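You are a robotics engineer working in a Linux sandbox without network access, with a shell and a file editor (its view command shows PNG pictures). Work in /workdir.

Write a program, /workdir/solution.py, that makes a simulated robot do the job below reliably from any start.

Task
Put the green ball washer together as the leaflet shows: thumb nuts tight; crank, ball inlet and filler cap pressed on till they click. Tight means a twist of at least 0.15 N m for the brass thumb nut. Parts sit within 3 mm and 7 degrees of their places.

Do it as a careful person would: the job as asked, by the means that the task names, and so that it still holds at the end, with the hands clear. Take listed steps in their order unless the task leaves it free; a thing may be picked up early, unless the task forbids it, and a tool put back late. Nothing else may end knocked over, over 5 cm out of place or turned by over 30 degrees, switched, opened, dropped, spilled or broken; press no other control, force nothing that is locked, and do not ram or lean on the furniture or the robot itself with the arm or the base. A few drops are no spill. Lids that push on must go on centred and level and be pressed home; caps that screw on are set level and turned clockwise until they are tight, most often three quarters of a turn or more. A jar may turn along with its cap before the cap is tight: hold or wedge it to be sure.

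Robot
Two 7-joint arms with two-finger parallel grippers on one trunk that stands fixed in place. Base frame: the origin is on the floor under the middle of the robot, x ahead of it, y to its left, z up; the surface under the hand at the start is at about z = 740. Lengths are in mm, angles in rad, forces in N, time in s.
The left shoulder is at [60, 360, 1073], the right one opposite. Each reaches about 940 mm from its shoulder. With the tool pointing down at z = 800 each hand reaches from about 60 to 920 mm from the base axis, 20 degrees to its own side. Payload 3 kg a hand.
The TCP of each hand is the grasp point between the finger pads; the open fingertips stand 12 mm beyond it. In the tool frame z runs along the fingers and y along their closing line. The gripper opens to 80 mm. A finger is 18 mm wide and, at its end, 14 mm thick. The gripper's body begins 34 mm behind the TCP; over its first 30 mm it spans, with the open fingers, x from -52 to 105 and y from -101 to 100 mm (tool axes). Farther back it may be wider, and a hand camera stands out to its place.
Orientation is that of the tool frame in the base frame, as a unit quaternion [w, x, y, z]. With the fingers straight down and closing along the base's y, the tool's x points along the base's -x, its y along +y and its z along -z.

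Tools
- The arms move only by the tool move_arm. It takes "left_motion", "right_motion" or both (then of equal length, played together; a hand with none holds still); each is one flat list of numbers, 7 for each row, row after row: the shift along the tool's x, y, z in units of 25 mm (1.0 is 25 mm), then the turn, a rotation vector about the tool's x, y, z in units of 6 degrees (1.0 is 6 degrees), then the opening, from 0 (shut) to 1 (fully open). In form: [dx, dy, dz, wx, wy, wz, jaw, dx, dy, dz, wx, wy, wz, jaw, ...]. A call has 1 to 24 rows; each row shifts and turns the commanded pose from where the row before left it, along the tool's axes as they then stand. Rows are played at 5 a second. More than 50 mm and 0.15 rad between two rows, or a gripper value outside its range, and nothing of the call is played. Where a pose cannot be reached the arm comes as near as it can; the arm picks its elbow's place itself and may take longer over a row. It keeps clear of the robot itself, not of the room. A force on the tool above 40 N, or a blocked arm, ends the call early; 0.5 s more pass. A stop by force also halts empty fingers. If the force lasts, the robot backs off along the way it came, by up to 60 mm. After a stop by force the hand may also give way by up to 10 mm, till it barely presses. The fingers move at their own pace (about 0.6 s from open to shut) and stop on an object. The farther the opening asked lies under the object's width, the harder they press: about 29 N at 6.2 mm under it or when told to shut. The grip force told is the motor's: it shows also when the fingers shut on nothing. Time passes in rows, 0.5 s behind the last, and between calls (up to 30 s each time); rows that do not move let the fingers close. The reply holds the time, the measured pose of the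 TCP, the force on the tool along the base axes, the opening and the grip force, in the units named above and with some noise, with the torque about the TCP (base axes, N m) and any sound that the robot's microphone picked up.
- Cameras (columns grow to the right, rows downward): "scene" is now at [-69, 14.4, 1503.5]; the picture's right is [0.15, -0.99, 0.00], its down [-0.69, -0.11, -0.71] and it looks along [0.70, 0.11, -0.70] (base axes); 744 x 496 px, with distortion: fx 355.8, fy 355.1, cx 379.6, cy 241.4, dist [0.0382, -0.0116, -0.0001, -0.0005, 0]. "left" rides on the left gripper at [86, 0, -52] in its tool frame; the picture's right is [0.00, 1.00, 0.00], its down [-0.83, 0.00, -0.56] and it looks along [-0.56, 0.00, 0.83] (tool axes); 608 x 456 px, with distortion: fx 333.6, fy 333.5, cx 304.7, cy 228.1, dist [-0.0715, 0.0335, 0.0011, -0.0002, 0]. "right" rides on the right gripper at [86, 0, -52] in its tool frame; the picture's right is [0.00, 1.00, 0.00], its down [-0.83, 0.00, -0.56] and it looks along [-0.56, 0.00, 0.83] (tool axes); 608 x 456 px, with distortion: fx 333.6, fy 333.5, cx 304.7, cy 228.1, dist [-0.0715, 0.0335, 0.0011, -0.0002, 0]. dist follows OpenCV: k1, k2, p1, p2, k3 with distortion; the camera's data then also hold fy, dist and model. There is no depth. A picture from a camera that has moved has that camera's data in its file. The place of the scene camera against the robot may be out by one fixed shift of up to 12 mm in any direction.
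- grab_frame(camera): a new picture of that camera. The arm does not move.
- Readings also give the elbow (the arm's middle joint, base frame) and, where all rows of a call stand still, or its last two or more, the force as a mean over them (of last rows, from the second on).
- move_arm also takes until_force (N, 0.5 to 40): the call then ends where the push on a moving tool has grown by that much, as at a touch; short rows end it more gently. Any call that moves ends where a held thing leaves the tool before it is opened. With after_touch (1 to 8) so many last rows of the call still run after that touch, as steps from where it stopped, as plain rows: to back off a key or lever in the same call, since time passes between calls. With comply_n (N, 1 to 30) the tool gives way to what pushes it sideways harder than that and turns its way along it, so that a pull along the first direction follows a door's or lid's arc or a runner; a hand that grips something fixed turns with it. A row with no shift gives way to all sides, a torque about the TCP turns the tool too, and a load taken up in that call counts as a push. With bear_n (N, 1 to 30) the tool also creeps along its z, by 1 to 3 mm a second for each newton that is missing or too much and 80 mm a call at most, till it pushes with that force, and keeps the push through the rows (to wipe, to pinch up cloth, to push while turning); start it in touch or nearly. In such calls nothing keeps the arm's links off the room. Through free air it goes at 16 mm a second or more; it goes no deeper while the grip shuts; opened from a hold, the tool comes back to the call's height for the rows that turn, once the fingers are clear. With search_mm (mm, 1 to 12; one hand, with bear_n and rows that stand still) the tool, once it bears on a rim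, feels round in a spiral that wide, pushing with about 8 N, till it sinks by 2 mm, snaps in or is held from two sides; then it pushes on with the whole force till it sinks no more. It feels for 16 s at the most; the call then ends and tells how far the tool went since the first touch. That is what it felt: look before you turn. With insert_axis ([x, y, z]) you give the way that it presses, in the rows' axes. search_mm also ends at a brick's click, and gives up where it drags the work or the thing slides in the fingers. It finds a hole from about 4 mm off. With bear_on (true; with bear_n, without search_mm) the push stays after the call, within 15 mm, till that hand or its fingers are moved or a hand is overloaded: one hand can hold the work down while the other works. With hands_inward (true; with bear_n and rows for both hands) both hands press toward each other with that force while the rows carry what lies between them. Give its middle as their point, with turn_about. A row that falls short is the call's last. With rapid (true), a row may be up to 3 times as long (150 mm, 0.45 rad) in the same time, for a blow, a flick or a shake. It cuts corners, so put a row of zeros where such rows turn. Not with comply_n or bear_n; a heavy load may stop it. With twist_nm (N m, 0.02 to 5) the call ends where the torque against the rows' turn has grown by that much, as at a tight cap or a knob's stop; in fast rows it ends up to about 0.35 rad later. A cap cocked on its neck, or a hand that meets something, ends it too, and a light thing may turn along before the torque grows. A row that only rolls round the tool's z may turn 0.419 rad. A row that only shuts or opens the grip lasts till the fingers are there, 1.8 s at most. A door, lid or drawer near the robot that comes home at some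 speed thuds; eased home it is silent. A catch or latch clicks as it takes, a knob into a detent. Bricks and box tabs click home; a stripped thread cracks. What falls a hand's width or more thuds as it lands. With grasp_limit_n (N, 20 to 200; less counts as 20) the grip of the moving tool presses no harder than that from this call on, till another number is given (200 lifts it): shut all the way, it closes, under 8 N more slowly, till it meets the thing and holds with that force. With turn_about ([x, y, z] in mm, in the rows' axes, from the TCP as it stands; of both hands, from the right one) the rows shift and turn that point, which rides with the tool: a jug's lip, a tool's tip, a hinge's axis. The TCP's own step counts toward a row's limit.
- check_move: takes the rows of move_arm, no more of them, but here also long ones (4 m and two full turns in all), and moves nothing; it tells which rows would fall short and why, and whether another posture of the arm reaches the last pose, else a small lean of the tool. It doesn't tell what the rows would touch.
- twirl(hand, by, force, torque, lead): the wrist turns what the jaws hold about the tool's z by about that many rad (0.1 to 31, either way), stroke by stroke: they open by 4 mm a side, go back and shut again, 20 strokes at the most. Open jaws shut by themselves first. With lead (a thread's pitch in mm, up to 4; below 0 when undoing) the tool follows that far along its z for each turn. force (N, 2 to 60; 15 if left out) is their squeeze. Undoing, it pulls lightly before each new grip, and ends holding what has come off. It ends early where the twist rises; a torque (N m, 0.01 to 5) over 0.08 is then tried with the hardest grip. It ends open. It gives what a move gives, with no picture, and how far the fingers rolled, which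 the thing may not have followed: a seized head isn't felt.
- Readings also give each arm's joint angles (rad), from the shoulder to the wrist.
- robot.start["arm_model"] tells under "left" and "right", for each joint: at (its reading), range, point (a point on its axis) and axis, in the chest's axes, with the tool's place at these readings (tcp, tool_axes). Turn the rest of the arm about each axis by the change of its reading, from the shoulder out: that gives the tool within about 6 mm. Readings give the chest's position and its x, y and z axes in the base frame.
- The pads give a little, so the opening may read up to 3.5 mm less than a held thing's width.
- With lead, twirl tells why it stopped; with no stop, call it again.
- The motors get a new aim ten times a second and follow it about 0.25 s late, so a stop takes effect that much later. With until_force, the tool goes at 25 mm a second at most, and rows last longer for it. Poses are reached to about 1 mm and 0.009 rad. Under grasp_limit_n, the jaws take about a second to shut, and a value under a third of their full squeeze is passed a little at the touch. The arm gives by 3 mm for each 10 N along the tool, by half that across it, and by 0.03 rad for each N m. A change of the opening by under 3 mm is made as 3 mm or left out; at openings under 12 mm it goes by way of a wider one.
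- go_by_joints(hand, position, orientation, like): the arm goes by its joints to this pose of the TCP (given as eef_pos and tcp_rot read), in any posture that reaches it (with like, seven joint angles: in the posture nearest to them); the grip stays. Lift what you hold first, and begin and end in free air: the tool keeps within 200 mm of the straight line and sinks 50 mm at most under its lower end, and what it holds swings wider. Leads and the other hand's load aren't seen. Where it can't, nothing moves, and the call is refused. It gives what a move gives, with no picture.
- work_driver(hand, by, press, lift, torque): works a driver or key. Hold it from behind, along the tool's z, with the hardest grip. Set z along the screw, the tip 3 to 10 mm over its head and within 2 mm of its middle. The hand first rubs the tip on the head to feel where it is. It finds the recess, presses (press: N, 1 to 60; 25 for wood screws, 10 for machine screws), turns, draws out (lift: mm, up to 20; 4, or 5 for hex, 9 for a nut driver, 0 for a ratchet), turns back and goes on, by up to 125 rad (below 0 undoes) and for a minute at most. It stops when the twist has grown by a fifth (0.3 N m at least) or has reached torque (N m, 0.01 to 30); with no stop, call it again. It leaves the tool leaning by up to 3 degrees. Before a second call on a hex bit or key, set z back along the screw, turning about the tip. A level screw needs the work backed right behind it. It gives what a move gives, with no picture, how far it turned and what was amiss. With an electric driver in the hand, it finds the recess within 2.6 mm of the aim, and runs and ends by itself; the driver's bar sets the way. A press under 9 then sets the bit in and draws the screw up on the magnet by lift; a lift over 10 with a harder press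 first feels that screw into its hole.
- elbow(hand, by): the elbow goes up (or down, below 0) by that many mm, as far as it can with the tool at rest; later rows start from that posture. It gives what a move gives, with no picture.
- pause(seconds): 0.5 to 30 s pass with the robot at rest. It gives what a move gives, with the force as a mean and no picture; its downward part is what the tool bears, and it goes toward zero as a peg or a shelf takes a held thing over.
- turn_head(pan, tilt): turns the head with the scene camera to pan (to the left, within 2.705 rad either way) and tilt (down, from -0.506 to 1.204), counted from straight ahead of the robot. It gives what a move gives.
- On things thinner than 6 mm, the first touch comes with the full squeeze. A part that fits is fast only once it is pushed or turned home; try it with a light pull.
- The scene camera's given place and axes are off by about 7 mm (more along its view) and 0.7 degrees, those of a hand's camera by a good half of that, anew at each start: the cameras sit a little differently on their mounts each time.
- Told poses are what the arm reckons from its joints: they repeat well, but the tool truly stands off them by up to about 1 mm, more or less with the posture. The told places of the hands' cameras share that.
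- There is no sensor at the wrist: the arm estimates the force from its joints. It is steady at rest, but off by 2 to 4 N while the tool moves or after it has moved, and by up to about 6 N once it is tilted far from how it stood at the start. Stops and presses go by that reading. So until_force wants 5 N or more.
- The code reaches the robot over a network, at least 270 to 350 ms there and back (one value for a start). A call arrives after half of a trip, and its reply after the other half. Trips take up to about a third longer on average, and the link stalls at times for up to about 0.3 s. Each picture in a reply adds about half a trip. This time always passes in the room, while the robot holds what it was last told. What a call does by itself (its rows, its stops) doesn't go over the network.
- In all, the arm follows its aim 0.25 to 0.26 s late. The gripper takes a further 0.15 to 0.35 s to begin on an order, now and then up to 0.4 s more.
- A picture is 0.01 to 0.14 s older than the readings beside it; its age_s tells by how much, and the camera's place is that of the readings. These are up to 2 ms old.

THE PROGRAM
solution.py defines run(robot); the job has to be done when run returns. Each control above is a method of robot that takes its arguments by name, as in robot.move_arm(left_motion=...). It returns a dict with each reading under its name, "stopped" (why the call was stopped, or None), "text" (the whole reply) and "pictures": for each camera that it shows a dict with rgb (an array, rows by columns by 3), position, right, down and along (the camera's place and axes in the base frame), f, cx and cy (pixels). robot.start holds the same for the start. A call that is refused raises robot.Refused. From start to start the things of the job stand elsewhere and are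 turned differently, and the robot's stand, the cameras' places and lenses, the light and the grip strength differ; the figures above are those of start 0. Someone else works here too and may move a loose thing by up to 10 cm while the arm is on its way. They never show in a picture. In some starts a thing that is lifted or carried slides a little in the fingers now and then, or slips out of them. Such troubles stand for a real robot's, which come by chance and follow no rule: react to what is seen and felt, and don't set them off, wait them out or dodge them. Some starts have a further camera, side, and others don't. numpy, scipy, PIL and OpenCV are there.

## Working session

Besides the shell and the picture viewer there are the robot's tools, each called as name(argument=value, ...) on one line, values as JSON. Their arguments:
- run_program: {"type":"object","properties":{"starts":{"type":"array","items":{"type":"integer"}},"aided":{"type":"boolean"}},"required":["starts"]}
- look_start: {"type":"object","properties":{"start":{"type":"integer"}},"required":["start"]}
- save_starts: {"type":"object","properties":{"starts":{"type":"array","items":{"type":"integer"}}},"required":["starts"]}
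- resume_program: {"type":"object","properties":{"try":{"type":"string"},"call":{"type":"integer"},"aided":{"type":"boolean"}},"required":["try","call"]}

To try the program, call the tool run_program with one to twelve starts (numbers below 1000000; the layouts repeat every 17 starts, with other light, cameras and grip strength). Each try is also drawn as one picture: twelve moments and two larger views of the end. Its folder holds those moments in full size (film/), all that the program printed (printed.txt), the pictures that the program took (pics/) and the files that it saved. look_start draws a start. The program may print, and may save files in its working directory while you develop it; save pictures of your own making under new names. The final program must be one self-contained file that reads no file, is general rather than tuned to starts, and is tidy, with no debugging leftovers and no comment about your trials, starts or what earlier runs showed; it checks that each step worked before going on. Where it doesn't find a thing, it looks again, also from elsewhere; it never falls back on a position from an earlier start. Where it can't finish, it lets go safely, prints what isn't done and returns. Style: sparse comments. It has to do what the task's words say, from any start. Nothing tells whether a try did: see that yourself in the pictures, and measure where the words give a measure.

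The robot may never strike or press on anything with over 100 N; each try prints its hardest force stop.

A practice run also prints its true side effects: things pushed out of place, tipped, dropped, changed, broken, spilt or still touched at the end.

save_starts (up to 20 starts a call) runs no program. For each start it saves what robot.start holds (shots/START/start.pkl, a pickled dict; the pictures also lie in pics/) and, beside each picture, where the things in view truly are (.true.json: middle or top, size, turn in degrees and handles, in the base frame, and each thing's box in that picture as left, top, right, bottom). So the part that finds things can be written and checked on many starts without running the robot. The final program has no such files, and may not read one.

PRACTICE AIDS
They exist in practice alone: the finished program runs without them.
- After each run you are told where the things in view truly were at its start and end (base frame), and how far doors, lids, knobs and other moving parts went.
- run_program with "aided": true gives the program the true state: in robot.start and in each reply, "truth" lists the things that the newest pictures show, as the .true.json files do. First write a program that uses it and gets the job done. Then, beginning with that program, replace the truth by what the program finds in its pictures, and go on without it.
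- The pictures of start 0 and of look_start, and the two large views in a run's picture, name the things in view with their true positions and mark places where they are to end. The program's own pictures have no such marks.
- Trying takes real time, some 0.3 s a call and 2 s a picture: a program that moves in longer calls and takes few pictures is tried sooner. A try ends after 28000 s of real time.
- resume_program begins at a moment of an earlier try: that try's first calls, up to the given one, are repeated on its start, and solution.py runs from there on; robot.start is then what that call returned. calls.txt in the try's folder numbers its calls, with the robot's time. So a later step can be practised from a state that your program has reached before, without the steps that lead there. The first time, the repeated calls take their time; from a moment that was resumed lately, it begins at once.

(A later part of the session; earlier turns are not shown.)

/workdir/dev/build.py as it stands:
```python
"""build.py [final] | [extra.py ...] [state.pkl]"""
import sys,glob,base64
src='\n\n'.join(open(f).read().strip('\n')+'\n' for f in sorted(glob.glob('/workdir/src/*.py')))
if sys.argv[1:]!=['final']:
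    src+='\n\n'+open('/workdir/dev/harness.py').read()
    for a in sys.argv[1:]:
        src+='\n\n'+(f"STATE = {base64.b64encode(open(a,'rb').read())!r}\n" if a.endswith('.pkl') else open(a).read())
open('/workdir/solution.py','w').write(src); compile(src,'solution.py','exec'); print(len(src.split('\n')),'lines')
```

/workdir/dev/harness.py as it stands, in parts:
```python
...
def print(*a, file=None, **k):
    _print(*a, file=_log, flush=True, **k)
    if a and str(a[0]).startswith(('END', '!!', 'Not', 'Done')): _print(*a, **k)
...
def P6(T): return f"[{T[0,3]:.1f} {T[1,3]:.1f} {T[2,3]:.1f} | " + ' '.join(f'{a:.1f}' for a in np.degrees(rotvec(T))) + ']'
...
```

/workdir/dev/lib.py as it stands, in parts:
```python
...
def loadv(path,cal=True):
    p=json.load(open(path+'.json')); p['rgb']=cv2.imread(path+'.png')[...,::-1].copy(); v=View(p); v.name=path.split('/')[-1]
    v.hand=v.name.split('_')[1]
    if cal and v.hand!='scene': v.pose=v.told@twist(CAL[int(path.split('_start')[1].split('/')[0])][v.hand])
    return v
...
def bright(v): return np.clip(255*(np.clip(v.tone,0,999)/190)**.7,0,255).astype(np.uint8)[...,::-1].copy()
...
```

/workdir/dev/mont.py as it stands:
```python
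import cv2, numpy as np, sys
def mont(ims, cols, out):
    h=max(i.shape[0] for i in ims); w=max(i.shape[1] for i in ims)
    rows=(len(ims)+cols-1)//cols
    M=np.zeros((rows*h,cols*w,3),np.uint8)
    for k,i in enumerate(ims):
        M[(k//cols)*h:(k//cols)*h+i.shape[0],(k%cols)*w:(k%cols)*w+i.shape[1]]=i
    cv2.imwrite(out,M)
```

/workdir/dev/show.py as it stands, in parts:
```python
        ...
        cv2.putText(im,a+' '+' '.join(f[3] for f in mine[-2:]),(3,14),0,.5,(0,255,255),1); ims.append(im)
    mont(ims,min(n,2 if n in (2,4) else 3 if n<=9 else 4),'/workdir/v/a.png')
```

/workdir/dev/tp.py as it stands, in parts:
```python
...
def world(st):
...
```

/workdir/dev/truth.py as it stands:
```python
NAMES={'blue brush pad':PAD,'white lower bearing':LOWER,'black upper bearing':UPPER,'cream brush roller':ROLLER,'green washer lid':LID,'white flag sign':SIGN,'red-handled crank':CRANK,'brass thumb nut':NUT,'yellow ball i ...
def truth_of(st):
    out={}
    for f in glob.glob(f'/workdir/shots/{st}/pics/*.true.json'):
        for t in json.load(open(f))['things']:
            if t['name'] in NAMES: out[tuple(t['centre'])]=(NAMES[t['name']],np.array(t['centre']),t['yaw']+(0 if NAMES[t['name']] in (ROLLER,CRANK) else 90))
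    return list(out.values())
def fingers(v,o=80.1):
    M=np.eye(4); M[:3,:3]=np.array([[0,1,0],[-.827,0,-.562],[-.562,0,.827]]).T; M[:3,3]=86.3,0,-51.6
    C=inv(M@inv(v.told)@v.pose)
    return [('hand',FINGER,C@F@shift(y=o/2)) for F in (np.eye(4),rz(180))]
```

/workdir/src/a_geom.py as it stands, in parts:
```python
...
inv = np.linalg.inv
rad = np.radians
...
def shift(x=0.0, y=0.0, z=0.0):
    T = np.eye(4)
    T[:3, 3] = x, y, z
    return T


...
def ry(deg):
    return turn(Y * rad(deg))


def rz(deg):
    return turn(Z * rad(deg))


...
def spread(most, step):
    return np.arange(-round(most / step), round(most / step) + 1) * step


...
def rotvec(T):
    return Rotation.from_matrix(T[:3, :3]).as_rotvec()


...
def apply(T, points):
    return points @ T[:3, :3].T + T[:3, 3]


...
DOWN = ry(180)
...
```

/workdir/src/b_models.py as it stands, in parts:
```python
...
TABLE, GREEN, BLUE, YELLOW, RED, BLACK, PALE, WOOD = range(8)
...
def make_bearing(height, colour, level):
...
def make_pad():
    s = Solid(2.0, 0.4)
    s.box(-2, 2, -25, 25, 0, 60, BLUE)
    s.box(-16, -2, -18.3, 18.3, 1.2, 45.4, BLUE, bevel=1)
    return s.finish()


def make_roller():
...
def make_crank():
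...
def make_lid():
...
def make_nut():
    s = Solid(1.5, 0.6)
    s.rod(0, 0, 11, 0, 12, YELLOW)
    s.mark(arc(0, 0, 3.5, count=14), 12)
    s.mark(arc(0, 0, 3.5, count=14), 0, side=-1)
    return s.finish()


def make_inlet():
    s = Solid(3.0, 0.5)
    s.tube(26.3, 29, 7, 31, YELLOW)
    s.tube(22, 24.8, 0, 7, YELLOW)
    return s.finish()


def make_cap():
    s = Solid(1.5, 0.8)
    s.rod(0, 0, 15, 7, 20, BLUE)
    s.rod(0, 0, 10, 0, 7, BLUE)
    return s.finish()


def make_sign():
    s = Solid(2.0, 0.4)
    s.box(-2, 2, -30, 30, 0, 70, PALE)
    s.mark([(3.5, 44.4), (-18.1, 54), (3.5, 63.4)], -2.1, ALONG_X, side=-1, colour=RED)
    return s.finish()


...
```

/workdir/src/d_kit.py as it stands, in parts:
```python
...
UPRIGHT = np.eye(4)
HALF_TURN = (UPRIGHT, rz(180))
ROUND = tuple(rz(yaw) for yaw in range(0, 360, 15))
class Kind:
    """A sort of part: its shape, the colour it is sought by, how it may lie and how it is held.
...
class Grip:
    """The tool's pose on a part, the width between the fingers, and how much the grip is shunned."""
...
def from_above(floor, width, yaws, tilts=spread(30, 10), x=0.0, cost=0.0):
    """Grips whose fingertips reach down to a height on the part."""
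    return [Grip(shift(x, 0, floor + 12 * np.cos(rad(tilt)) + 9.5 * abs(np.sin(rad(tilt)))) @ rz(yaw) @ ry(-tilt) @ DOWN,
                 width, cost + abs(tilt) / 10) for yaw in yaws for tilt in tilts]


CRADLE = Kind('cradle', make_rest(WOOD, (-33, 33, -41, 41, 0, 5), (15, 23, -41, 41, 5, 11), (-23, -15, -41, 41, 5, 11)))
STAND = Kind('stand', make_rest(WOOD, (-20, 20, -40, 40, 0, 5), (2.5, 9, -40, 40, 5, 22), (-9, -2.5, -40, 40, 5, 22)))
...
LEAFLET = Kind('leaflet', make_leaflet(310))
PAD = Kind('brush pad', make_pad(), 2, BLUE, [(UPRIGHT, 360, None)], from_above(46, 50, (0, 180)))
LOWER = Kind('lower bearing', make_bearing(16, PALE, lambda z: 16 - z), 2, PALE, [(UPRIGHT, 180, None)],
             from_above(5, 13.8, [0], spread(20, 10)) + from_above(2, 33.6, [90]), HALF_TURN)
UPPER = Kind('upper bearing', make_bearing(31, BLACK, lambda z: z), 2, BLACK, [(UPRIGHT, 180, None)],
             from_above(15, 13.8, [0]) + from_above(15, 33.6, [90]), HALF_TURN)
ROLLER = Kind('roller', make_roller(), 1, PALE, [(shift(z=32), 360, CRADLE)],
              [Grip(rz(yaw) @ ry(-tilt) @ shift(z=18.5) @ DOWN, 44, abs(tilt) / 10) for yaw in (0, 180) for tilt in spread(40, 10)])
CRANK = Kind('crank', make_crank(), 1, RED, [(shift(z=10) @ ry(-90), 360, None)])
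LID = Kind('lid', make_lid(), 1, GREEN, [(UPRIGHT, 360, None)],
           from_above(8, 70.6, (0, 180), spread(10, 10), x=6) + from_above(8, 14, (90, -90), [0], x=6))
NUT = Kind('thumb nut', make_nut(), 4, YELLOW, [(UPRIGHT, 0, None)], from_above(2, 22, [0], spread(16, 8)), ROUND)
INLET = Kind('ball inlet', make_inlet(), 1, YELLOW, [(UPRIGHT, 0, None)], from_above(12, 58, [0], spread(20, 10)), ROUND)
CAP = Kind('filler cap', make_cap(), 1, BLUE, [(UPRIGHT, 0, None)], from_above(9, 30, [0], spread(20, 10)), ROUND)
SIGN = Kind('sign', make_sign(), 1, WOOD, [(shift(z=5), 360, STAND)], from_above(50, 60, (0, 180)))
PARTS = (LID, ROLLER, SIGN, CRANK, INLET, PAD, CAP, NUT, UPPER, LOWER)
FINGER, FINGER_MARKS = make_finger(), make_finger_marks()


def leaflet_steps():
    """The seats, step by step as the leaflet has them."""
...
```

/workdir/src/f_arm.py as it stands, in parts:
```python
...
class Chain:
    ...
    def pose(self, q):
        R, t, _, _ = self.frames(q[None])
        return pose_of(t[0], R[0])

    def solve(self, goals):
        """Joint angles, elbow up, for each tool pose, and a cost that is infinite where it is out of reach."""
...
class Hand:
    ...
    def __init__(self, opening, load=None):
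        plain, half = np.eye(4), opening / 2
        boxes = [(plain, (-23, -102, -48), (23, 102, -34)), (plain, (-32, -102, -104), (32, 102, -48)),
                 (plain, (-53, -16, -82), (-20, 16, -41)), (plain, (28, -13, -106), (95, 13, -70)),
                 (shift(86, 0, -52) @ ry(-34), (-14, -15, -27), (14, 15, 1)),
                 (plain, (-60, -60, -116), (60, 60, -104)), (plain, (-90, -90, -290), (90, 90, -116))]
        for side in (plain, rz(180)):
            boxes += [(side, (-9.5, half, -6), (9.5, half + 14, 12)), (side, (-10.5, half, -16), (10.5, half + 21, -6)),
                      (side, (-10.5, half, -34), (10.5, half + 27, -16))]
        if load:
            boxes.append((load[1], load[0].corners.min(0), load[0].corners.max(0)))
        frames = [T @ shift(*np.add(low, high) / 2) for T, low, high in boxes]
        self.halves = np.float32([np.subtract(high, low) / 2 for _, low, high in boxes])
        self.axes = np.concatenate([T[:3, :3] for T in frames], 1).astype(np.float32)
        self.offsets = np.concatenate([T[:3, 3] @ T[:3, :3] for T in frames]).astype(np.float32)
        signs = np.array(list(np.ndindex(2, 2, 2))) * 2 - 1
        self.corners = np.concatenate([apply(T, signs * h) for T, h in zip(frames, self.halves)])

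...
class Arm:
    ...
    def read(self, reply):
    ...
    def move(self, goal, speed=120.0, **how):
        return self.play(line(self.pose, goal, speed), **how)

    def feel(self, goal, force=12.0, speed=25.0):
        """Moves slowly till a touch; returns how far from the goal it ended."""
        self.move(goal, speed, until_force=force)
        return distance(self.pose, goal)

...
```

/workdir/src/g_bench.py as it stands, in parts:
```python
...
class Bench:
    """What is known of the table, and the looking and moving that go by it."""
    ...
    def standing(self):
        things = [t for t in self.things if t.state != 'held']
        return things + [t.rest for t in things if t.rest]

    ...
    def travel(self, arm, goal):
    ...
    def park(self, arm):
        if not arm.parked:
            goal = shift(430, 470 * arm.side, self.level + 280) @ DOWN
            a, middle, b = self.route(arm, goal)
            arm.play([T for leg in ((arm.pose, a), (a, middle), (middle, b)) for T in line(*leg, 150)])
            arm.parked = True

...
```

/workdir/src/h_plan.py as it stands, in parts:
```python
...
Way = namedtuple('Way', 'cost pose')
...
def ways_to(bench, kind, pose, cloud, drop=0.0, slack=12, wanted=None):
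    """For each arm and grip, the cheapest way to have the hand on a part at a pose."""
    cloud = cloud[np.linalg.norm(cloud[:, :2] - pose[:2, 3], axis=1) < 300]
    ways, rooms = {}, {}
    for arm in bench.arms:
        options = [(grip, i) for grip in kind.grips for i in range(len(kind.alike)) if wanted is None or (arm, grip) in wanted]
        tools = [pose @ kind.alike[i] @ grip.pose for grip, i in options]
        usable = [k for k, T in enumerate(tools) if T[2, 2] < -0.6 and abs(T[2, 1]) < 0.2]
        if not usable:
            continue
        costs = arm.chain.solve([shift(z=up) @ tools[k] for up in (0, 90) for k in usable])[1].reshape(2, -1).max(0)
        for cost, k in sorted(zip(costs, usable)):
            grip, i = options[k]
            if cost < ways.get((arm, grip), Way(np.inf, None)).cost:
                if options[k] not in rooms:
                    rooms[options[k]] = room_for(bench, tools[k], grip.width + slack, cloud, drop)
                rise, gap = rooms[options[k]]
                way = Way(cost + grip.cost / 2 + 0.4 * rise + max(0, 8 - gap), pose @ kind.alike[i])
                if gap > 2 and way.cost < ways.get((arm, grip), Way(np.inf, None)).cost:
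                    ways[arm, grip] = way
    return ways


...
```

run_program(starts=[0])

```text
start 0: the program ran to its end; ended at 340 s after 123 calls; force stops 0; side effects: none; picture: runs/011_start0/film.png
truly, at the start (base frame, mm): blue brush pad middle [805.0, 197.0, 770.0], turned -88.0 degrees; white lower bearing middle [603.0, -77.0, 748.0], turned -86.0 degrees; black upper bearing middle [662.0, -227.0, 756.0], turned -66.0 degrees; blue brush pad middle [902.0, 277.0, 770.0], turned -55.0 degrees; white lower bearing middle [785.0, -58.0, 748.0], turned -89.0 degrees; black upper bearing middle [825.0, -309.0, 756.0], turned -58.0 degrees; cream brush roller middle [805.0, -166.0, 772.0], turned 13.0 degrees; green washer lid middle [643.0, 258.0, 752.0], turned -91.0 degrees; white flag sign middle [799.0, 402.0, 780.0], turned -87.0 degrees; red-handled crank middle [642.0, -143.0, 750.0], turned -14.0 degrees; brass thumb nut middle [541.0, -214.0, 746.0], turned -89.0 degrees; brass thumb nut middle [586.0, -249.0, 746.0], turned -84.0 degrees; brass thumb nut middle [563.0, -158.0, 746.0], turned -107.0 degrees; brass thumb nut middle [601.0, -208.0, 746.0], turned -95.0 degrees; yellow ball inlet middle [589.0, 419.0, 755.0], turned -69.0 degrees; blue filler cap middle [688.0, 404.0, 750.0], turned -56.0 degrees
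truly, at the end (base frame, mm): blue brush pad middle [805.0, 197.0, 770.0], turned -88.0 degrees; white lower bearing middle [670.0, -53.0, 748.0], turned -86.0 degrees; black upper bearing middle [662.0, -227.0, 756.0], turned -66.0 degrees; blue brush pad middle [902.0, 277.0, 770.0], turned -55.0 degrees; white lower bearing middle [785.0, -58.0, 748.0], turned -89.0 degrees; black upper bearing middle [825.0, -309.0, 756.0], turned -58.0 degrees; cream brush roller middle [805.0, -166.0, 772.0], turned 13.0 degrees; green washer lid middle [643.0, 258.0, 752.0], turned -91.0 degrees; white flag sign middle [799.0, 402.0, 780.0], turned -87.0 degrees; red-handled crank middle [642.0, -143.0, 750.0], turned -14.0 degrees; brass thumb nut middle [541.0, -214.0, 746.0], turned -89.0 degrees; brass thumb nut middle [586.0, -249.0, 746.0], turned -84.0 degrees; brass thumb nut middle [563.0, -158.0, 746.0], turned -107.0 degrees; brass thumb nut middle [601.0, -208.0, 746.0], turned -95.0 degrees; yellow ball inlet middle [589.0, 419.0, 755.0], turned -69.0 degrees; blue filler cap middle [688.0, 404.0, 750.0], turned -56.0 degrees
END calls 123 robot time 340 real 236 cpu 9
```

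```bash
cd /workdir; grep PROBE runs/011_start0/log.txt; grep -B3 -A2 -m2 PROBE runs/011_start0/log.txt | cut -c1-330
```

```text
PROBE table 11.95747287701704 [-0.1 -0.8  0.1]
PROBE (0, 70) yaw 0 limit -46 stud in tool [  0.   70.3 -34.9] touch [-0.9 -1.6  0.7] [ 0.13 -0.01  0.27]
PROBE (-22, 70) yaw 0 limit -46 stud in tool [-22.   70.  -46.5] free [-0.7  0.   0.6] [0.18 0.03 0.12]
PROBE (-30, 70) yaw 0 limit -46 stud in tool [-29.8  69.9 -46.2] free [-1.  -0.6  1.7] [ 0.2  -0.04  0.05]
PROBE (-38, 70) yaw 75 limit -62 stud in tool [-38.6  69.9 -62.7] free [-0.6  0.8  0.6] [ 0.09  0.06 -0.02]
PROBE (-38, 40) yaw 30 limit -56 stud in tool [-37.9  39.3 -57.2] free [ 0.6 -1.7  0.6] [0.38 0.03 0.1 ]
PROBE (-46, 30) yaw 0 limit -60 stud in tool [-46.3  28.7 -60.3] free [-0.4 -0.1  1.6] [ 0.3  -0.09  0.14]
PROBE (-44, 0) yaw 0 limit -54 stud in tool [-43.7  -0.5 -45.6] touch [ 0.5 -1.2  1.3] [0.23 0.1  0.14]
PROBE (-52, 0) yaw 0 limit -54 stud in tool [-52.3   0.4 -45.4] touch [-0.3 -0.5  2. ] [ 0.25 -0.01  0.12]
PROBE (-60, 0) yaw 0 limit -54 stud in tool [-59.8   0.3 -53.9] free [ 0.1  0.  -1. ] [0.13 0.16 0.07]
PROBE (26, 70) yaw 0 limit -46 stud in tool [ 26.7  69.7 -46.6] free [ 0.  -0.8  0.7] [0.3  0.08 0.14]
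PROBE (36, 40) yaw -75 limit -50 stud in tool [ 35.6  39.8 -50.7] free [ 0.8 -0.7  0.8] [0.21 0.07 0.1 ]
PROBE (50, 0) yaw -75 limit -56 stud in tool [ 49.5   0.1 -56.4] free [-0.6 -0.5  1.5] [ 0.15  0.05 -0.03]
PROBE (70, 0) yaw -75 limit -56 stud in tool [ 69.9  -0.5 -56.7] free [-1.4  0.7  0.4] [ 0.09 -0.04  0.24]
PROBE (86, 0) yaw -75 limit -56 stud in tool [ 86.    0.5 -54.6] free [-0.9 -0.1  2.6] [ 0.37 -0.06  0.1 ]
PROBE (100, 0) yaw -75 limit -58 stud in tool [102.1  -0.5 -55.4] touch [0.3 0.5 0.3] [0.16 0.07 0.27]
PROBE (86, 20) yaw -60 limit -58 stud in tool [ 85.6  18.9 -58.3] free [ 0.3 -0.6  0.1] [0.36 0.11 0.15]
PROBE (86, 32) yaw -60 limit -78 stud in tool [ 86.2  31.4 -79.8] touch [-0.6 -0.6  0. ] [ 0.18 -0.01 -0.05]
PROBE (60, 25) yaw -75 limit -62 stud in tool [ 60.6  25.2 -61.5] free [-0.5 -1.9  1.2] [0.32 0.13 0.  ]
PROBE (0, 97) yaw 0 limit -48 stud in tool [ -0.6  97.4 -37.4] touch [-0.6 -0.6  1. ] [ 0.13 -0.01  0.06]
PROBE (0, 108) yaw 0 limit -48 stud in tool [  0.7 107.9 -48.2] free [-0.6 -0.9  0.7] [0.31 0.01 0.05]
PROBE (0, 40) yaw 0 limit -28 stud in tool [  1.5  40.2 -28.2] free [-0.6 -1.3 -0.2] [ 0.35 -0.07  0.17]
  #21 53s move r n6 [544.6, 60.4, 830.7] F[0.6, 0.7, 1.1] o20.4 g0.1 q3 0.1 {'until_force': 12.0} 
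  #22 57s move r n15 [544.2, 59.8, 758.4] F[-0.4, -1.5, 0.9] o20.4 g0.1 q3 0.1 {'until_force': 8} 
  #23 61s move r n24 [544.4, 60.0, 752.0] F[-0.1, -0.8, 0.1] o20.4 g0.1 q3 0.1 {'until_force': 5} stopped in row 17 (right hand): the force on the tool changed by as much as was asked; the commanded pose now lies on the row's line, as far along as the tool got
PROBE table 11.95747287701704 [-0.1 -0.8  0.1]
  #24 64s move r n10 [545.0, 59.5, 841.9] F[0.5, -1.4, -0.2] o20.4 g0.0 q3 0.1  
  #25 68s move r n13 [644.5, -82.9, 884.6] F[0.5, -0.1, 0.6] o20.4 g0.0 q3 0.1  
  #26 70s move r n7 [644.9, -83.5, 853.3] F[-1.1, -1.7, 1.3] o20.4 g0.0 q3 0.1 {'until_force': 12.0} 
  #27 73s move r n6 [645.3, -83.5, 827.3] F[-0.9, -2.4, -0.2] o20.4 g0.0 q3 0.1 {'until_force': 8} 
  #28 76s move r n18 [645.4, -83.6, 821.0] F[-0.9, -1.6, 0.7] o20.4 g0.1 q3 0.1 {'until_force': 6} stopped in row 11 (right hand): the force on the tool changed by as much as was asked; the commanded pose now lies on the row's line, as far along as the tool got
PROBE (0, 70) yaw 0 limit -46 stud in tool [  0.   70.3 -34.9] touch [-0.9 -1.6  0.7] [ 0.13 -0.01  0.27]
  #29 78s move r n5 [644.4, -83.3, 852.5] F[-0.8, -1.1, -0.7] o20.4 g0.1 q3 0.0  
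  #30 79s move r n1 [623.4, -83.4, 852.9] F[0.7, 0.1, 1.1] o20.4 g0.0 q3 0.1  
```

```bash
cd /workdir; python3 - <<'E'
s=open('/workdir/src/f_arm.py').read()
old=s[s.index("        boxes = [(plain, (-23"):s.index("        for side in (plain, rz(180)):")]
new='''        boxes = [(plain, (-20.5, -102, -104), (20.5, 102, -34)), (plain, (-32, -36, -104), (32, 36, -48)),
                 (plain, (-53, -16, -82), (-20, 16, -44)), (plain, (28, -13, -106), (95, 13, -70)),
                 (shift(86, 0, -52) @ ry(-34), (-14, -16, -38), (14, 16, -9)),
                 (plain, (-60, -60, -116), (60, 60, -104)), (plain, (-90, -90, -290), (90, 90, -116))]
'''
s=s.replace(old,new)
open('/workdir/src/f_arm.py','w').write(s)
s=open('/workdir/src/d_kit.py').read()
old=s[s.index("PAD = Kind("):s.index("PARTS = (")]
new='''PAD = Kind('brush pad', make_pad(), 2, BLUE, [(UPRIGHT, 360, None)],
           from_above(46, 50, (0, 180), spread(40, 10)) + from_above(47, 4, (90, -90), cost=4))
LOWER = Kind('lower bearing', make_bearing(16, PALE, lambda z: 16 - z), 2, PALE, [(UPRIGHT, 180, None)],
             from_above(5, 13.8, [0]) + from_above(3, 33.6, [90]) + from_above(8, 33.6, [90], spread(30, 5), cost=5)
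             + from_above(5, 36, (68, 112), cost=10), HALF_TURN)
UPPER = Kind('upper bearing', make_bearing(31, BLACK, lambda z: z), 2, BLACK, [(UPRIGHT, 180, None)],
             from_above(15, 13.8, [0], spread(40, 10)) + from_above(17, 33.6, [90]) + from_above(17, 36, (68, 112), cost=10),
             HALF_TURN)
ROLLER = Kind('roller', make_roller(), 1, PALE, [(shift(z=32), 360, CRADLE)],
              [Grip(rz(yaw) @ shift(z=18.5) @ DOWN, 44) for yaw in (0, 180)], tuple(ry(spin) for spin in range(0, 360, 10)))
CRANK = Kind('crank', make_crank(), 1, RED, [(shift(z=10) @ ry(-90), 360, None)])
LID = Kind('lid', make_lid(), 1, GREEN, [(UPRIGHT, 360, None)],
           from_above(8, 70.6, (0, 180), spread(10, 10), x=6) + from_above(8, 14, (90, -90), [0], x=6))
NUT = Kind('thumb nut', make_nut(), 4, YELLOW, [(UPRIGHT, 0, None)], from_above(3, 22, [0], spread(24, 8)), ROUND)
INLET = Kind('ball inlet', make_inlet(), 1, YELLOW, [(UPRIGHT, 0, None)], from_above(12, 58, [0], spread(20, 10)), ROUND)
CAP = Kind('filler cap', make_cap(), 1, BLUE, [(UPRIGHT, 0, None)], from_above(10, 30, [0]), ROUND)
SIGN = Kind('sign', make_sign(), 1, WOOD, [(shift(z=5), 360, STAND)],
            from_above(50, 60, (0, 180), spread(40, 10)) + from_above(50, 4, (90, -90), cost=4))
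'''
s=s.replace(old,new)
open('/workdir/src/d_kit.py','w').write(s)
s=open('/workdir/src/h_plan.py').read()
s=s.replace("way = Way(cost + grip.cost / 2 + 0.4 * rise + max(0, 8 - gap), pose @ kind.alike[i])","way = Way(cost + grip.cost / 2 + 0.4 * rise + 0.5 * max(0, 8 - gap), pose @ kind.alike[i])")
open('/workdir/src/h_plan.py','w').write(s)
E
export OMP_NUM_THREADS=1 OPENBLAS_NUM_THREADS=1; (python3 dev/tp.py $(seq 0 8) > /tmp/a.txt &  python3 dev/tp.py $(seq 9 16) > /tmp/b.txt; wait); cat /tmp/a.txt /tmp/b.txt | sed 's/ l:l[0-9]*.t0r0//'
```

```text
0 8s fbp:l23/t30r20 nbp:l25/t30r18 rlb:r5/t0r2 llb:r41/t30@569,119 llb:l4/t0r2 r:r4/t10r4 rub:r1/t0r0 lub:r6/t20r0 nrtn:r3/t0r0 nltn:l3/t0r0 fltn:l4/t8r0 frtn:l5/t16r0 fc:l4/t10r0 bi:l2/t0r0 s:l0/t0r0
1 10s fbp:l13/t20r18 nbp:l15/t30r18 rlb:r3/t0r2 llb:r27/t0@702,-123 llb:l9/t10r4 r:r5/t10r4 rub:r2/t0r0 lub:r7/t20r0 nrtn:r3/t0r0 nltn:r3/t0r0 fltn:l3/t8r0 frtn:l5/t16r0 fc:l4/t10r0 bi:l2/t0r0 s:l1/t0r0
2 13s fbp:l12/t10r18 nbp:l13/t10r18 rlb:r22/t0@645,-146 rlb:r3/t0r2 LEFT LOWER BEARING NONE r:r5/t10r4 rub:r1/t0r0 lub:r23/t10@665,-166 lub:l4/t10r0 nrtn:r3/t0r0 nltn:l3/t0r0 fltn:l3/t8r0 frtn:r5/t16r0 fc:l4/t10r0 bi:l2/t0r0 s:l7/t30r0
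3 10s fbp:l11/t10r18 nbp:l12/t0r20 rlb:r3/t0r2 llb:r24/t20@584,-157 llb:l3/t0r2 r:r5/t10r4 rub:r1/t0r0 lub:l3/t10r0 nrtn:r3/t0r0 nltn:r3/t0r0 fltn:l8/t24r0 frtn:r5/t16r0 fc:l4/t10r0 bi:l2/t0r0 s:l4/t20r0
4 13s fbp:l12/t10r18 nbp:l20/t30r20 rlb:r18/t0@590,-171 rlb:l3/t0r2 llb:r20/t10@590,-171 llb:l3/t0r2 r:r5/t10r4 rub:r1/t0r0 lub:r5/t20r0 nrtn:r3/t0r0 nltn:r3/t0r0 fltn:l4/t8r0 frtn:r6/t16r0 fc:l5/t10r0 bi:l2/t0r0 s:l1/t0r0
5 10s fbp:l12/t10r18 nbp:l17/t0r20 rlb:r3/t0r2 llb:r19/t0@588,-144 llb:l3/t0r2 r:r8/t10r4 rub:r1/t0r0 lub:r6/t20r0 nrtn:r3/t0r0 nltn:r3/t0r0 fltn:l4/t16r0 frtn:r6/t16r0 fc:l4/t10r0 bi:l2/t0r0 s:l10/t40r0
6 10s fbp:l12/t20r18 nbp:l12/t0r20 rlb:r3/t0r2 llb:r28/t30@553,20 llb:l4/t0r2 r:r9/t10r4 rub:r1/t0r0 lub:r5/t20r0 nrtn:r3/t0r0 nltn:r3/t0r0 fltn:l3/t8r0 frtn:r5/t16r0 fc:l4/t10r0 bi:l2/t0r0 s:l7/t30r0
7 12s fbp:l11/t10r18 nbp:l13/t10r18 rlb:r20/t10@592,-48 rlb:l3/t0r2 llb:r33/t10@592,-48 llb:l3/t0r2 r:l18/t0r0 rub:r5/t10r0 lub:l6/t20r0 nrtn:r3/t0r0 nltn:l3/t0r0 fltn:l3/t0r0 frtn:l3/t8r0 fc:l3/t0r0 bi:l2/t0r0 s:l4/t20r0
8 7s fbp:l12/t20r18 nbp:l22/t20r20 rlb:r3/t0r2 llb:r20/t30r14 r:r4/t10r4 rub:r1/t0r0 lub:r6/t20r0 nrtn:r3/t0r0 nltn:r3/t0r0 fltn:l3/t8r0 frtn:l5/t24r0 fc:l4/t10r0 bi:l2/t0r0 s:l0/t0r0
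9 8s fbp:l11/t10r18 nbp:l15/t0r20 rlb:l5/t10r4 llb:r27/t30@715,-30 llb:l3/t0r2 ROLLER NONE rub:l2/t0r0 lub:l18/t30r0 nrtn:l3/t0r0 nltn:l3/t0r0 fltn:l3/t0r0 frtn:l5/t16r0 fc:l3/t0r0 bi:l2/t0r0 s:l2/t10r0
10 12s fbp:l12/t10r18 NEAR BRUSH PAD NONE rlb:r5/t0r2 llb:r18/t0@581,-147 llb:l3/t0r2 r:r6/t10r4 rub:r1/t0r0 lub:r6/t20r0 nrtn:r3/t0r0 nltn:r3/t0r0 fltn:l11/t24r0 frtn:r7/t16r0 fc:l4/t10r0 bi:l2/t0r0 s:l1/t0r0
11 9s fbp:l18/t30r18 nbp:l24/t0r20 rlb:r6/t0r2 llb:r51/t30@583,-118 llb:l3/t0r2 r:r5/t10r4 rub:r1/t0r0 lub:r6/t20r0 nrtn:r3/t0r0 nltn:r3/t0r0 fltn:l3/t8r0 frtn:r5/t16r0 fc:l4/t10r0 bi:l2/t0r0 s:l1/t0r0
12 9s fbp:l11/t10r18 nbp:l17/t30r18 rlb:r33/t20@715,-27 rlb:l3/t0r2 LEFT LOWER BEARING NONE r:l14/t0r0 rub:r4/t20r0 lub:l12/t30r0 nrtn:l3/t0r0 nltn:l3/t0r0 fltn:l3/t8r0 frtn:r13/t24r0 fc:l3/t0r0 bi:l2/t0r0 s:l1/t0r0
13 10s fbp:l13/t20r18 nbp:l15/t30r18 rlb:r20/t0@556,-108 rlb:l3/t0r2 llb:r10/t10r4 r:r5/t10r4 rub:r1/t0r0 lub:r6/t20r0 nrtn:l3/t0r0 nltn:r3/t0r0 fltn:l6/t24r0 frtn:r6/t16r0 fc:l4/t10r0 bi:l2/t0r0 s:l0/t0r0
14 9s fbp:l11/t10r18 nbp:l26/t0r20 rlb:l6/t10r4 LEFT LOWER BEARING NONE r:l8/t0r0 rub:l3/t10r0 lub:l13/t30r0 nrtn:l3/t0r0 nltn:l3/t0r0 fltn:l3/t0r0 frtn:l5/t8r0 fc:l3/t0r0 bi:l2/t0r0 s:l1/t0r0
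15 9s fbp:l12/t10r18 nbp:l13/t10r18 rlb:r5/t0r2 llb:r34/t30@631,-255 llb:r11/t10r4 r:r5/t10r4 rub:r1/t0r0 lub:r6/t20r0 nrtn:r3/t0r0 nltn:r3/t0r0 fltn:l6/t16r0 frtn:r6/t16r0 fc:l4/t10r0 bi:l2/t0r0 s:l0/t0r0
16 8s fbp:l13/t20r18 nbp:l15/t30r18 rlb:r3/t0r2 llb:l8/t10r4 r:r5/t10r4 rub:r1/t0r0 lub:r6/t20r0 nrtn:r3/t0r0 nltn:r3/t0r0 fltn:l5/t8r0 frtn:r7/t16r0 fc:l4/t10r0 bi:l2/t0r0 s:l1/t0r0
```

```bash
cd /workdir; cat > /tmp/m.py <<'E'
__name__='x'; exec(open('/workdir/dev/tp.py').read())
ims=[]
for st in (0,2,9,10,11,12,14,8):
    j=world(st); b=j.bench
    im=np.full((500,950,3),200,np.uint8)
    for t in b.standing():
        c=apply(t.pose,t.kind.solid.cloud); c=c[np.argsort(c[:,2])]
        for p in c[c[:,2]<900]:
            h=int(np.clip((p[2]-740)*2,0,255)); cv2.circle(im,(int(560-p[1]),int(1000-p[0])),2,(255-h,60,h),-1)
    for s,col in ((360,(0,120,0)),(-360,(0,0,0))):
        for r in (790,870): cv2.circle(im,(560-s,940),r,col,1)
    cv2.putText(im,str(st),(5,25),0,1,(0,0,0),2); ims.append(cv2.resize(im,None,fx=.8,fy=.8,interpolation=cv2.INTER_AREA))
mont(ims,2,'/workdir/v/a.png')
E
python3 /tmp/m.py
```

```text
(no output)
```

View /workdir/v/a.png

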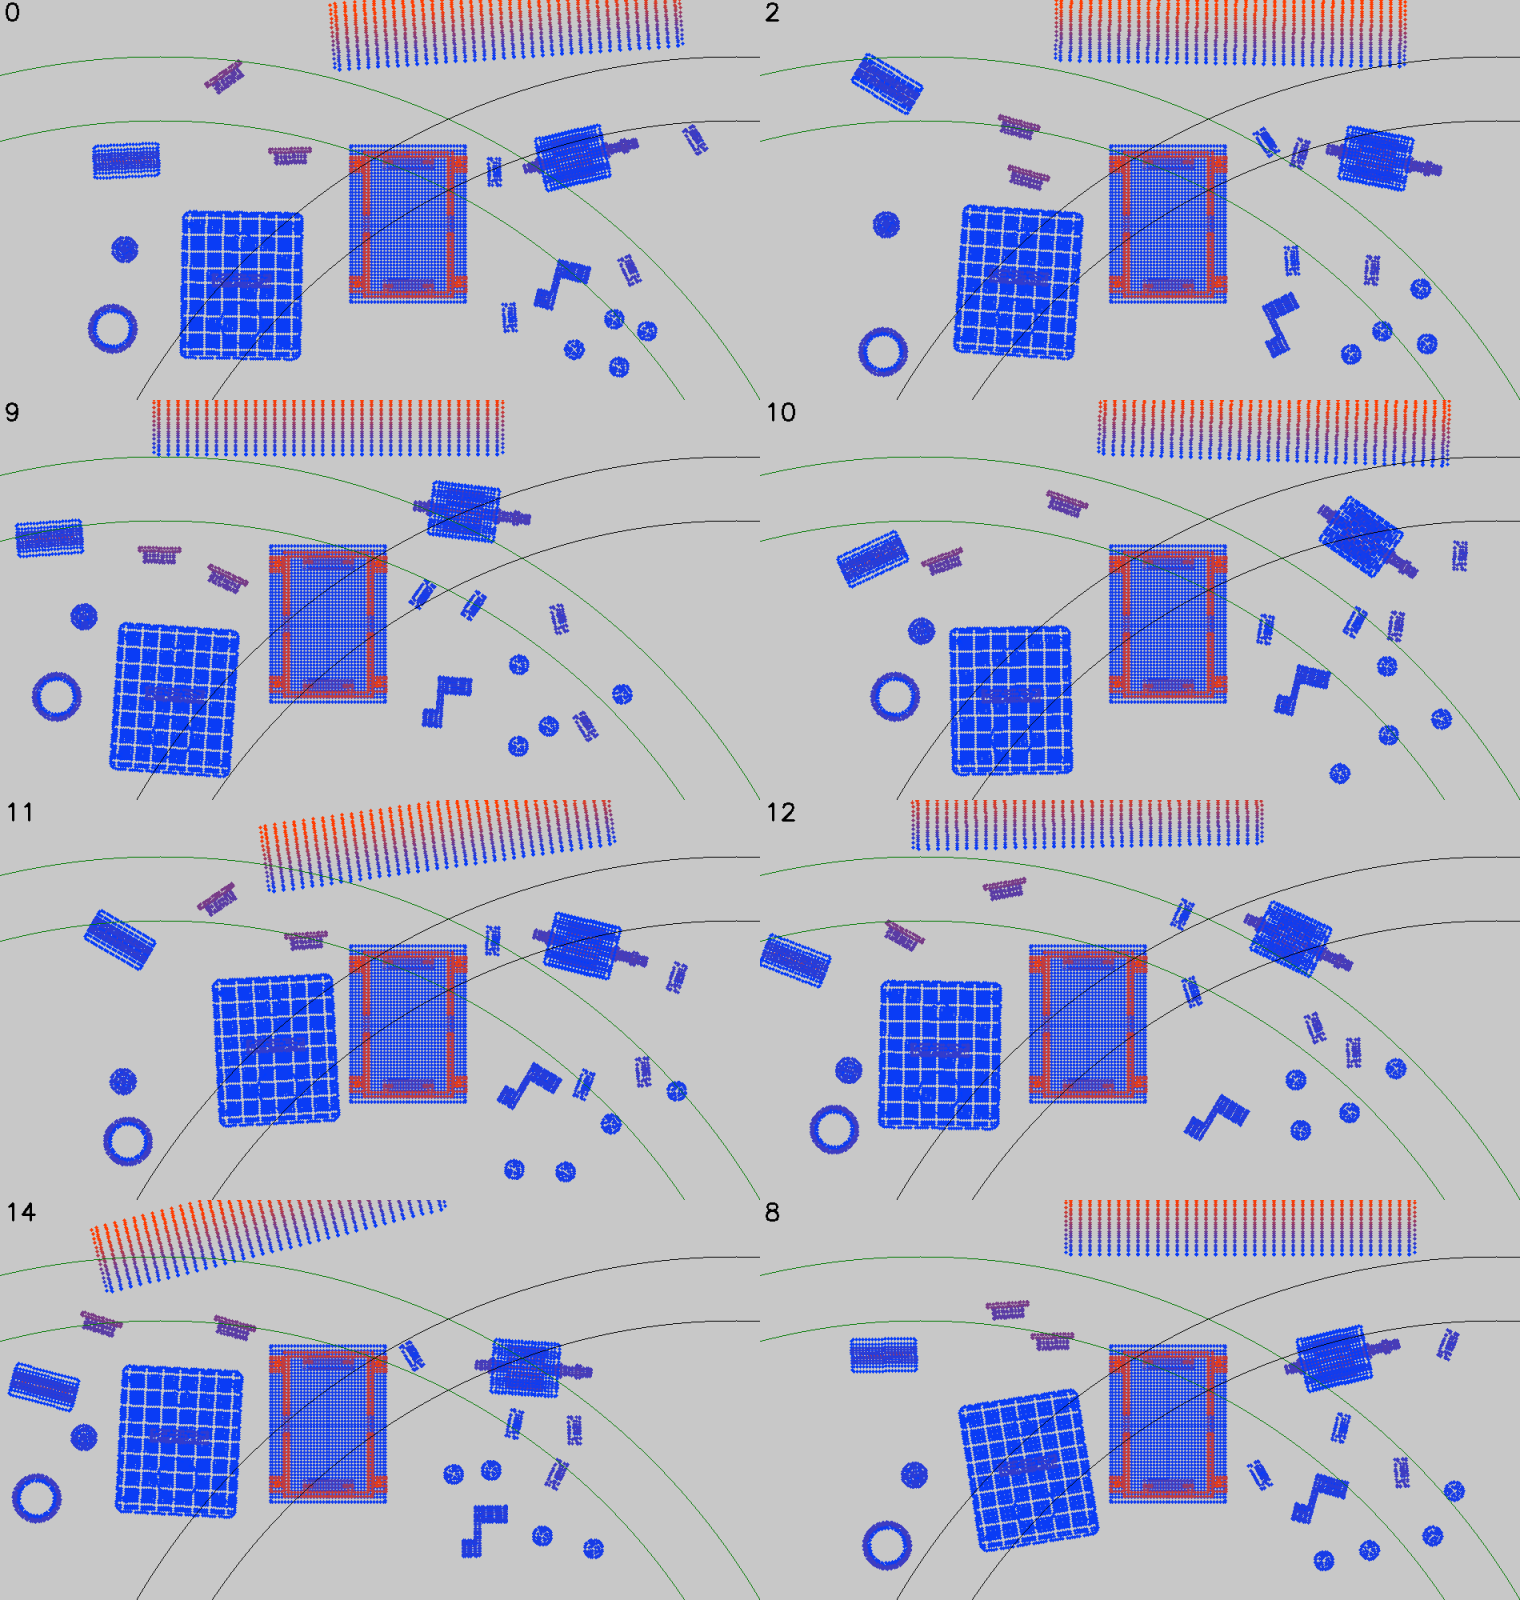

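```bash
cd /workdir; cat > dev/x3.py <<'E'
def main(spy):
    b = Bench(spy)
    for a in b.arms: b.park(a)
    arm = b.arms[1]
    def check(T):
        step = inv(arm.pose) @ T
        r = spy.r.check_move(right_motion=[float(v) for v in (*step[:3, 3] / 25, *rotvec(step) / rad(6), 1)])
        return r['text']
    for tilt, ds in ((0, (790, 800, 805, 810)), (30, (865, 872, 878, 884))):
        for d in ds:
            T = shift(60, -360, 760) @ rz(15) @ shift(d) @ ry(-tilt) @ DOWN
            lim = arm.chain.limits[3, 0]; arm.chain.limits[3, 0] = 0.3
            q, c = arm.chain.solve([T]); arm.chain.limits[3, 0] = lim
            print('CHECK', tilt, d, q[0], c, check(T)[:300])
    for d, tilt, yaw in ((800, 0, 0), (806, 0, 0), (880, 30, 0), (890, 45, 180)):
        T = shift(60, -360, 1000) @ rz(5) @ shift(d - 30) @ ry(-tilt) @ rz(yaw) @ DOWN
        b.travel(arm, shift(-100) @ T)
        T = shift(60, -360, 900) @ rz(-5) @ shift(d) @ ry(-tilt) @ rz(yaw) @ DOWN
        arm.move(shift(-30) @ T); arm.feel(T)
        print('REACH', d, tilt, yaw, P6(inv(T) @ arm.pose), arm.joints, arm.chain.solve([T]))
    for T in (shift(640, -100, 880) @ rz(20) @ ry(-45) @ DOWN, shift(560, -60, 900) @ rz(90) @ DOWN):
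        b.travel(arm, shift(z=80) @ T); arm.move(T)
        spy.grab_frame(camera='scene'); print('POSE', arm.pose.tolist(), arm.joints.tolist())
        b.arms[1].parked = True
        b.travel(b.arms[0], shift(520, 260, 950) @ rz(-80) @ ry(-45) @ DOWN); spy.grab_frame(camera='left'); b.park(b.arms[0])
E
python3 dev/build.py dev/x3.py
```

```text
1609 lines
```

run_program(starts=[9])

```text
start 9: the program ran to its end; ended at 80 s after 36 calls; force stops 0; side effects: none; picture: runs/012_start9/film.png
truly, at the start (base frame, mm): blue brush pad middle [775.0, 278.0, 770.0], turned -115.0 degrees; white lower bearing middle [757.0, 32.0, 748.0], turned -125.0 degrees; black upper bearing middle [726.0, -139.0, 756.0], turned -76.0 degrees; blue brush pad middle [806.0, 361.0, 770.0], turned -91.0 degrees; white lower bearing middle [743.0, -32.0, 748.0], turned -123.0 degrees; black upper bearing middle [592.0, -172.0, 756.0], turned -58.0 degrees; cream brush roller middle [859.0, -30.0, 772.0], turned -7.0 degrees; green washer lid middle [625.0, 342.0, 752.0], turned -94.0 degrees; white flag sign middle [827.0, 498.0, 780.0], turned -86.0 degrees; red-handled crank middle [622.0, 1.0, 750.0], turned -4.0 degrees; brass thumb nut middle [567.0, -88.0, 746.0], turned -91.0 degrees; brass thumb nut middle [632.0, -218.0, 746.0], turned -57.0 degrees; brass thumb nut middle [669.0, -89.0, 746.0], turned -88.0 degrees; brass thumb nut middle [592.0, -126.0, 746.0], turned -87.0 degrees; yellow ball inlet middle [629.0, 489.0, 755.0], turned -100.0 degrees; blue filler cap middle [729.0, 455.0, 750.0], turned -82.0 degrees
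truly, at the end (base frame, mm): blue brush pad middle [775.0, 278.0, 770.0], turned -115.0 degrees; white lower bearing middle [757.0, 32.0, 748.0], turned -125.0 degrees; black upper bearing middle [726.0, -139.0, 756.0], turned -76.0 degrees; blue brush pad middle [806.0, 361.0, 770.0], turned -91.0 degrees; white lower bearing middle [743.0, -32.0, 748.0], turned -123.0 degrees; black upper bearing middle [592.0, -172.0, 756.0], turned -58.0 degrees; cream brush roller middle [859.0, -30.0, 772.0], turned -7.0 degrees; green washer lid middle [625.0, 342.0, 752.0], turned -94.0 degrees; white flag sign middle [827.0, 498.0, 780.0], turned -86.0 degrees; red-handled crank middle [622.0, 1.0, 750.0], turned -4.0 degrees; brass thumb nut middle [567.0, -88.0, 746.0], turned -91.0 degrees; brass thumb nut middle [632.0, -218.0, 746.0], turned -57.0 degrees; brass thumb nut middle [669.0, -89.0, 746.0], turned -88.0 degrees; brass thumb nut middle [592.0, -126.0, 746.0], turned -87.0 degrees; yellow ball inlet middle [629.0, 489.0, 755.0], turned -100.0 degrees; blue filler cap middle [729.0, 455.0, 750.0], turned -82.0 degrees
END calls 28 robot time 80 real 50 cpu 0
```

```bash
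cd /workdir; grep -E 'CHECK|REACH' runs/012_start9/log.txt | cut -c1-330; ls runs/012_start9/pics; cat > /tmp/m.py <<'E'
exec(open('/workdir/dev/lib.py').read())
fs=[f for f in sorted(glob.glob('/workdir/runs/012_start9/pics/*.png')) if '/000' not in f]
ims=[]
for f in fs:
    v=loadv(f[:-4],False); im=bright(v)
    ims.append(im if 'scene' in f else im[::-1,::-1])
mont(ims,2,'/workdir/v/a.png')
E
python3 /tmp/m.py
```

```text
CHECK 0 790 [ 0.26  1.29  0.    0.79  0.    1.06 -0.  ] [2.5] every row is in reach
CHECK 0 800 [ 0.26  1.46  0.    0.47  0.    1.21 -0.  ] [13.32] every row is in reach
CHECK 0 805 [ 0.26  1.38  0.    0.62  0.    1.14 -0.  ] [inf] right hand would fall short: row 1 (row 1: the arm is stretched; short by 7.0 mm and 0.0 rad; no clear posture reaches the last pose from here; it does with the tool turned by [0.14, -0.506, 0.0] rad about the base axes)
CHECK 0 810 [ 0.26  1.54  0.    0.32  0.    1.28 -0.  ] [inf] right hand would fall short: row 1 (row 1: the arm is stretched; short by 12.0 mm and 0.0 rad; no clear posture reaches the last pose from here; it does with the tool turned by [0.14, -0.506, 0.0] rad about the base axes)
CHECK 30 865 [ 0.26  1.38  0.    0.82  0.    0.42 -0.  ] [5.93] every row is in reach
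CHECK 30 872 [ 0.26  1.45  0.    0.69  0.    0.48 -0.  ] [8.74] every row is in reach
CHECK 30 878 [ 0.26  1.56  0.    0.47  0.    0.58 -0.  ] [inf] every row is in reach
CHECK 30 884 [ 0.26  1.48  0.    0.62  0.    0.51 -0.  ] [inf] right hand would fall short: row 1 (row 1: the arm is stretched; short by 9.0 mm and 0.0 rad; no clear posture reaches the last pose from here)
REACH 800 0 0 [0.5 -0.1 -1.1 | 0.1 -0.2 -0.3] [ 0.01  1.12 -0.22  0.75  0.2   1.28 -0.07] (array([[-0.09,  1.12,  0.  ,  0.73,  0.  ,  1.29, -0.  ]]), array([14.74]))
REACH 806 0 0 [-0.1 -0.0 -0.5 | 0.3 -0.0 0.0] [-0.01  1.23 -0.23  0.54  0.22  1.38 -0.04] (array([[-0.09,  1.22,  0.  ,  0.6 ,  0.  ,  1.36, -0.  ]]), array([inf]))
REACH 880 30 0 [0.2 0.3 -0.9 | -0.0 -0.2 -0.0] [ 0.03  1.13 -0.22  0.92  0.29  0.58 -0.12] (array([[-0.09,  1.13,  0.  ,  0.91,  0.  ,  0.58, -0.  ]]), array([7.45]))
REACH 890 45 180 [0.7 -0.5 -0.2 | 0.2 0.1 0.0] [-0.32  1.17  0.35  1.02 -0.7   0.25 -2.74] (array([[-0.09,  1.12,  0.  ,  1.07,  0.  ,  0.17, -3.14]]), array([3.83]))
000_left.json
000_left.png
000_right.json
000_right.png
000_scene.json
000_scene.png
035_scene.json
035_scene.png
037_left.json
037_left.png
043_scene.json
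043_scene.png
045_left.json
045_left.png
```

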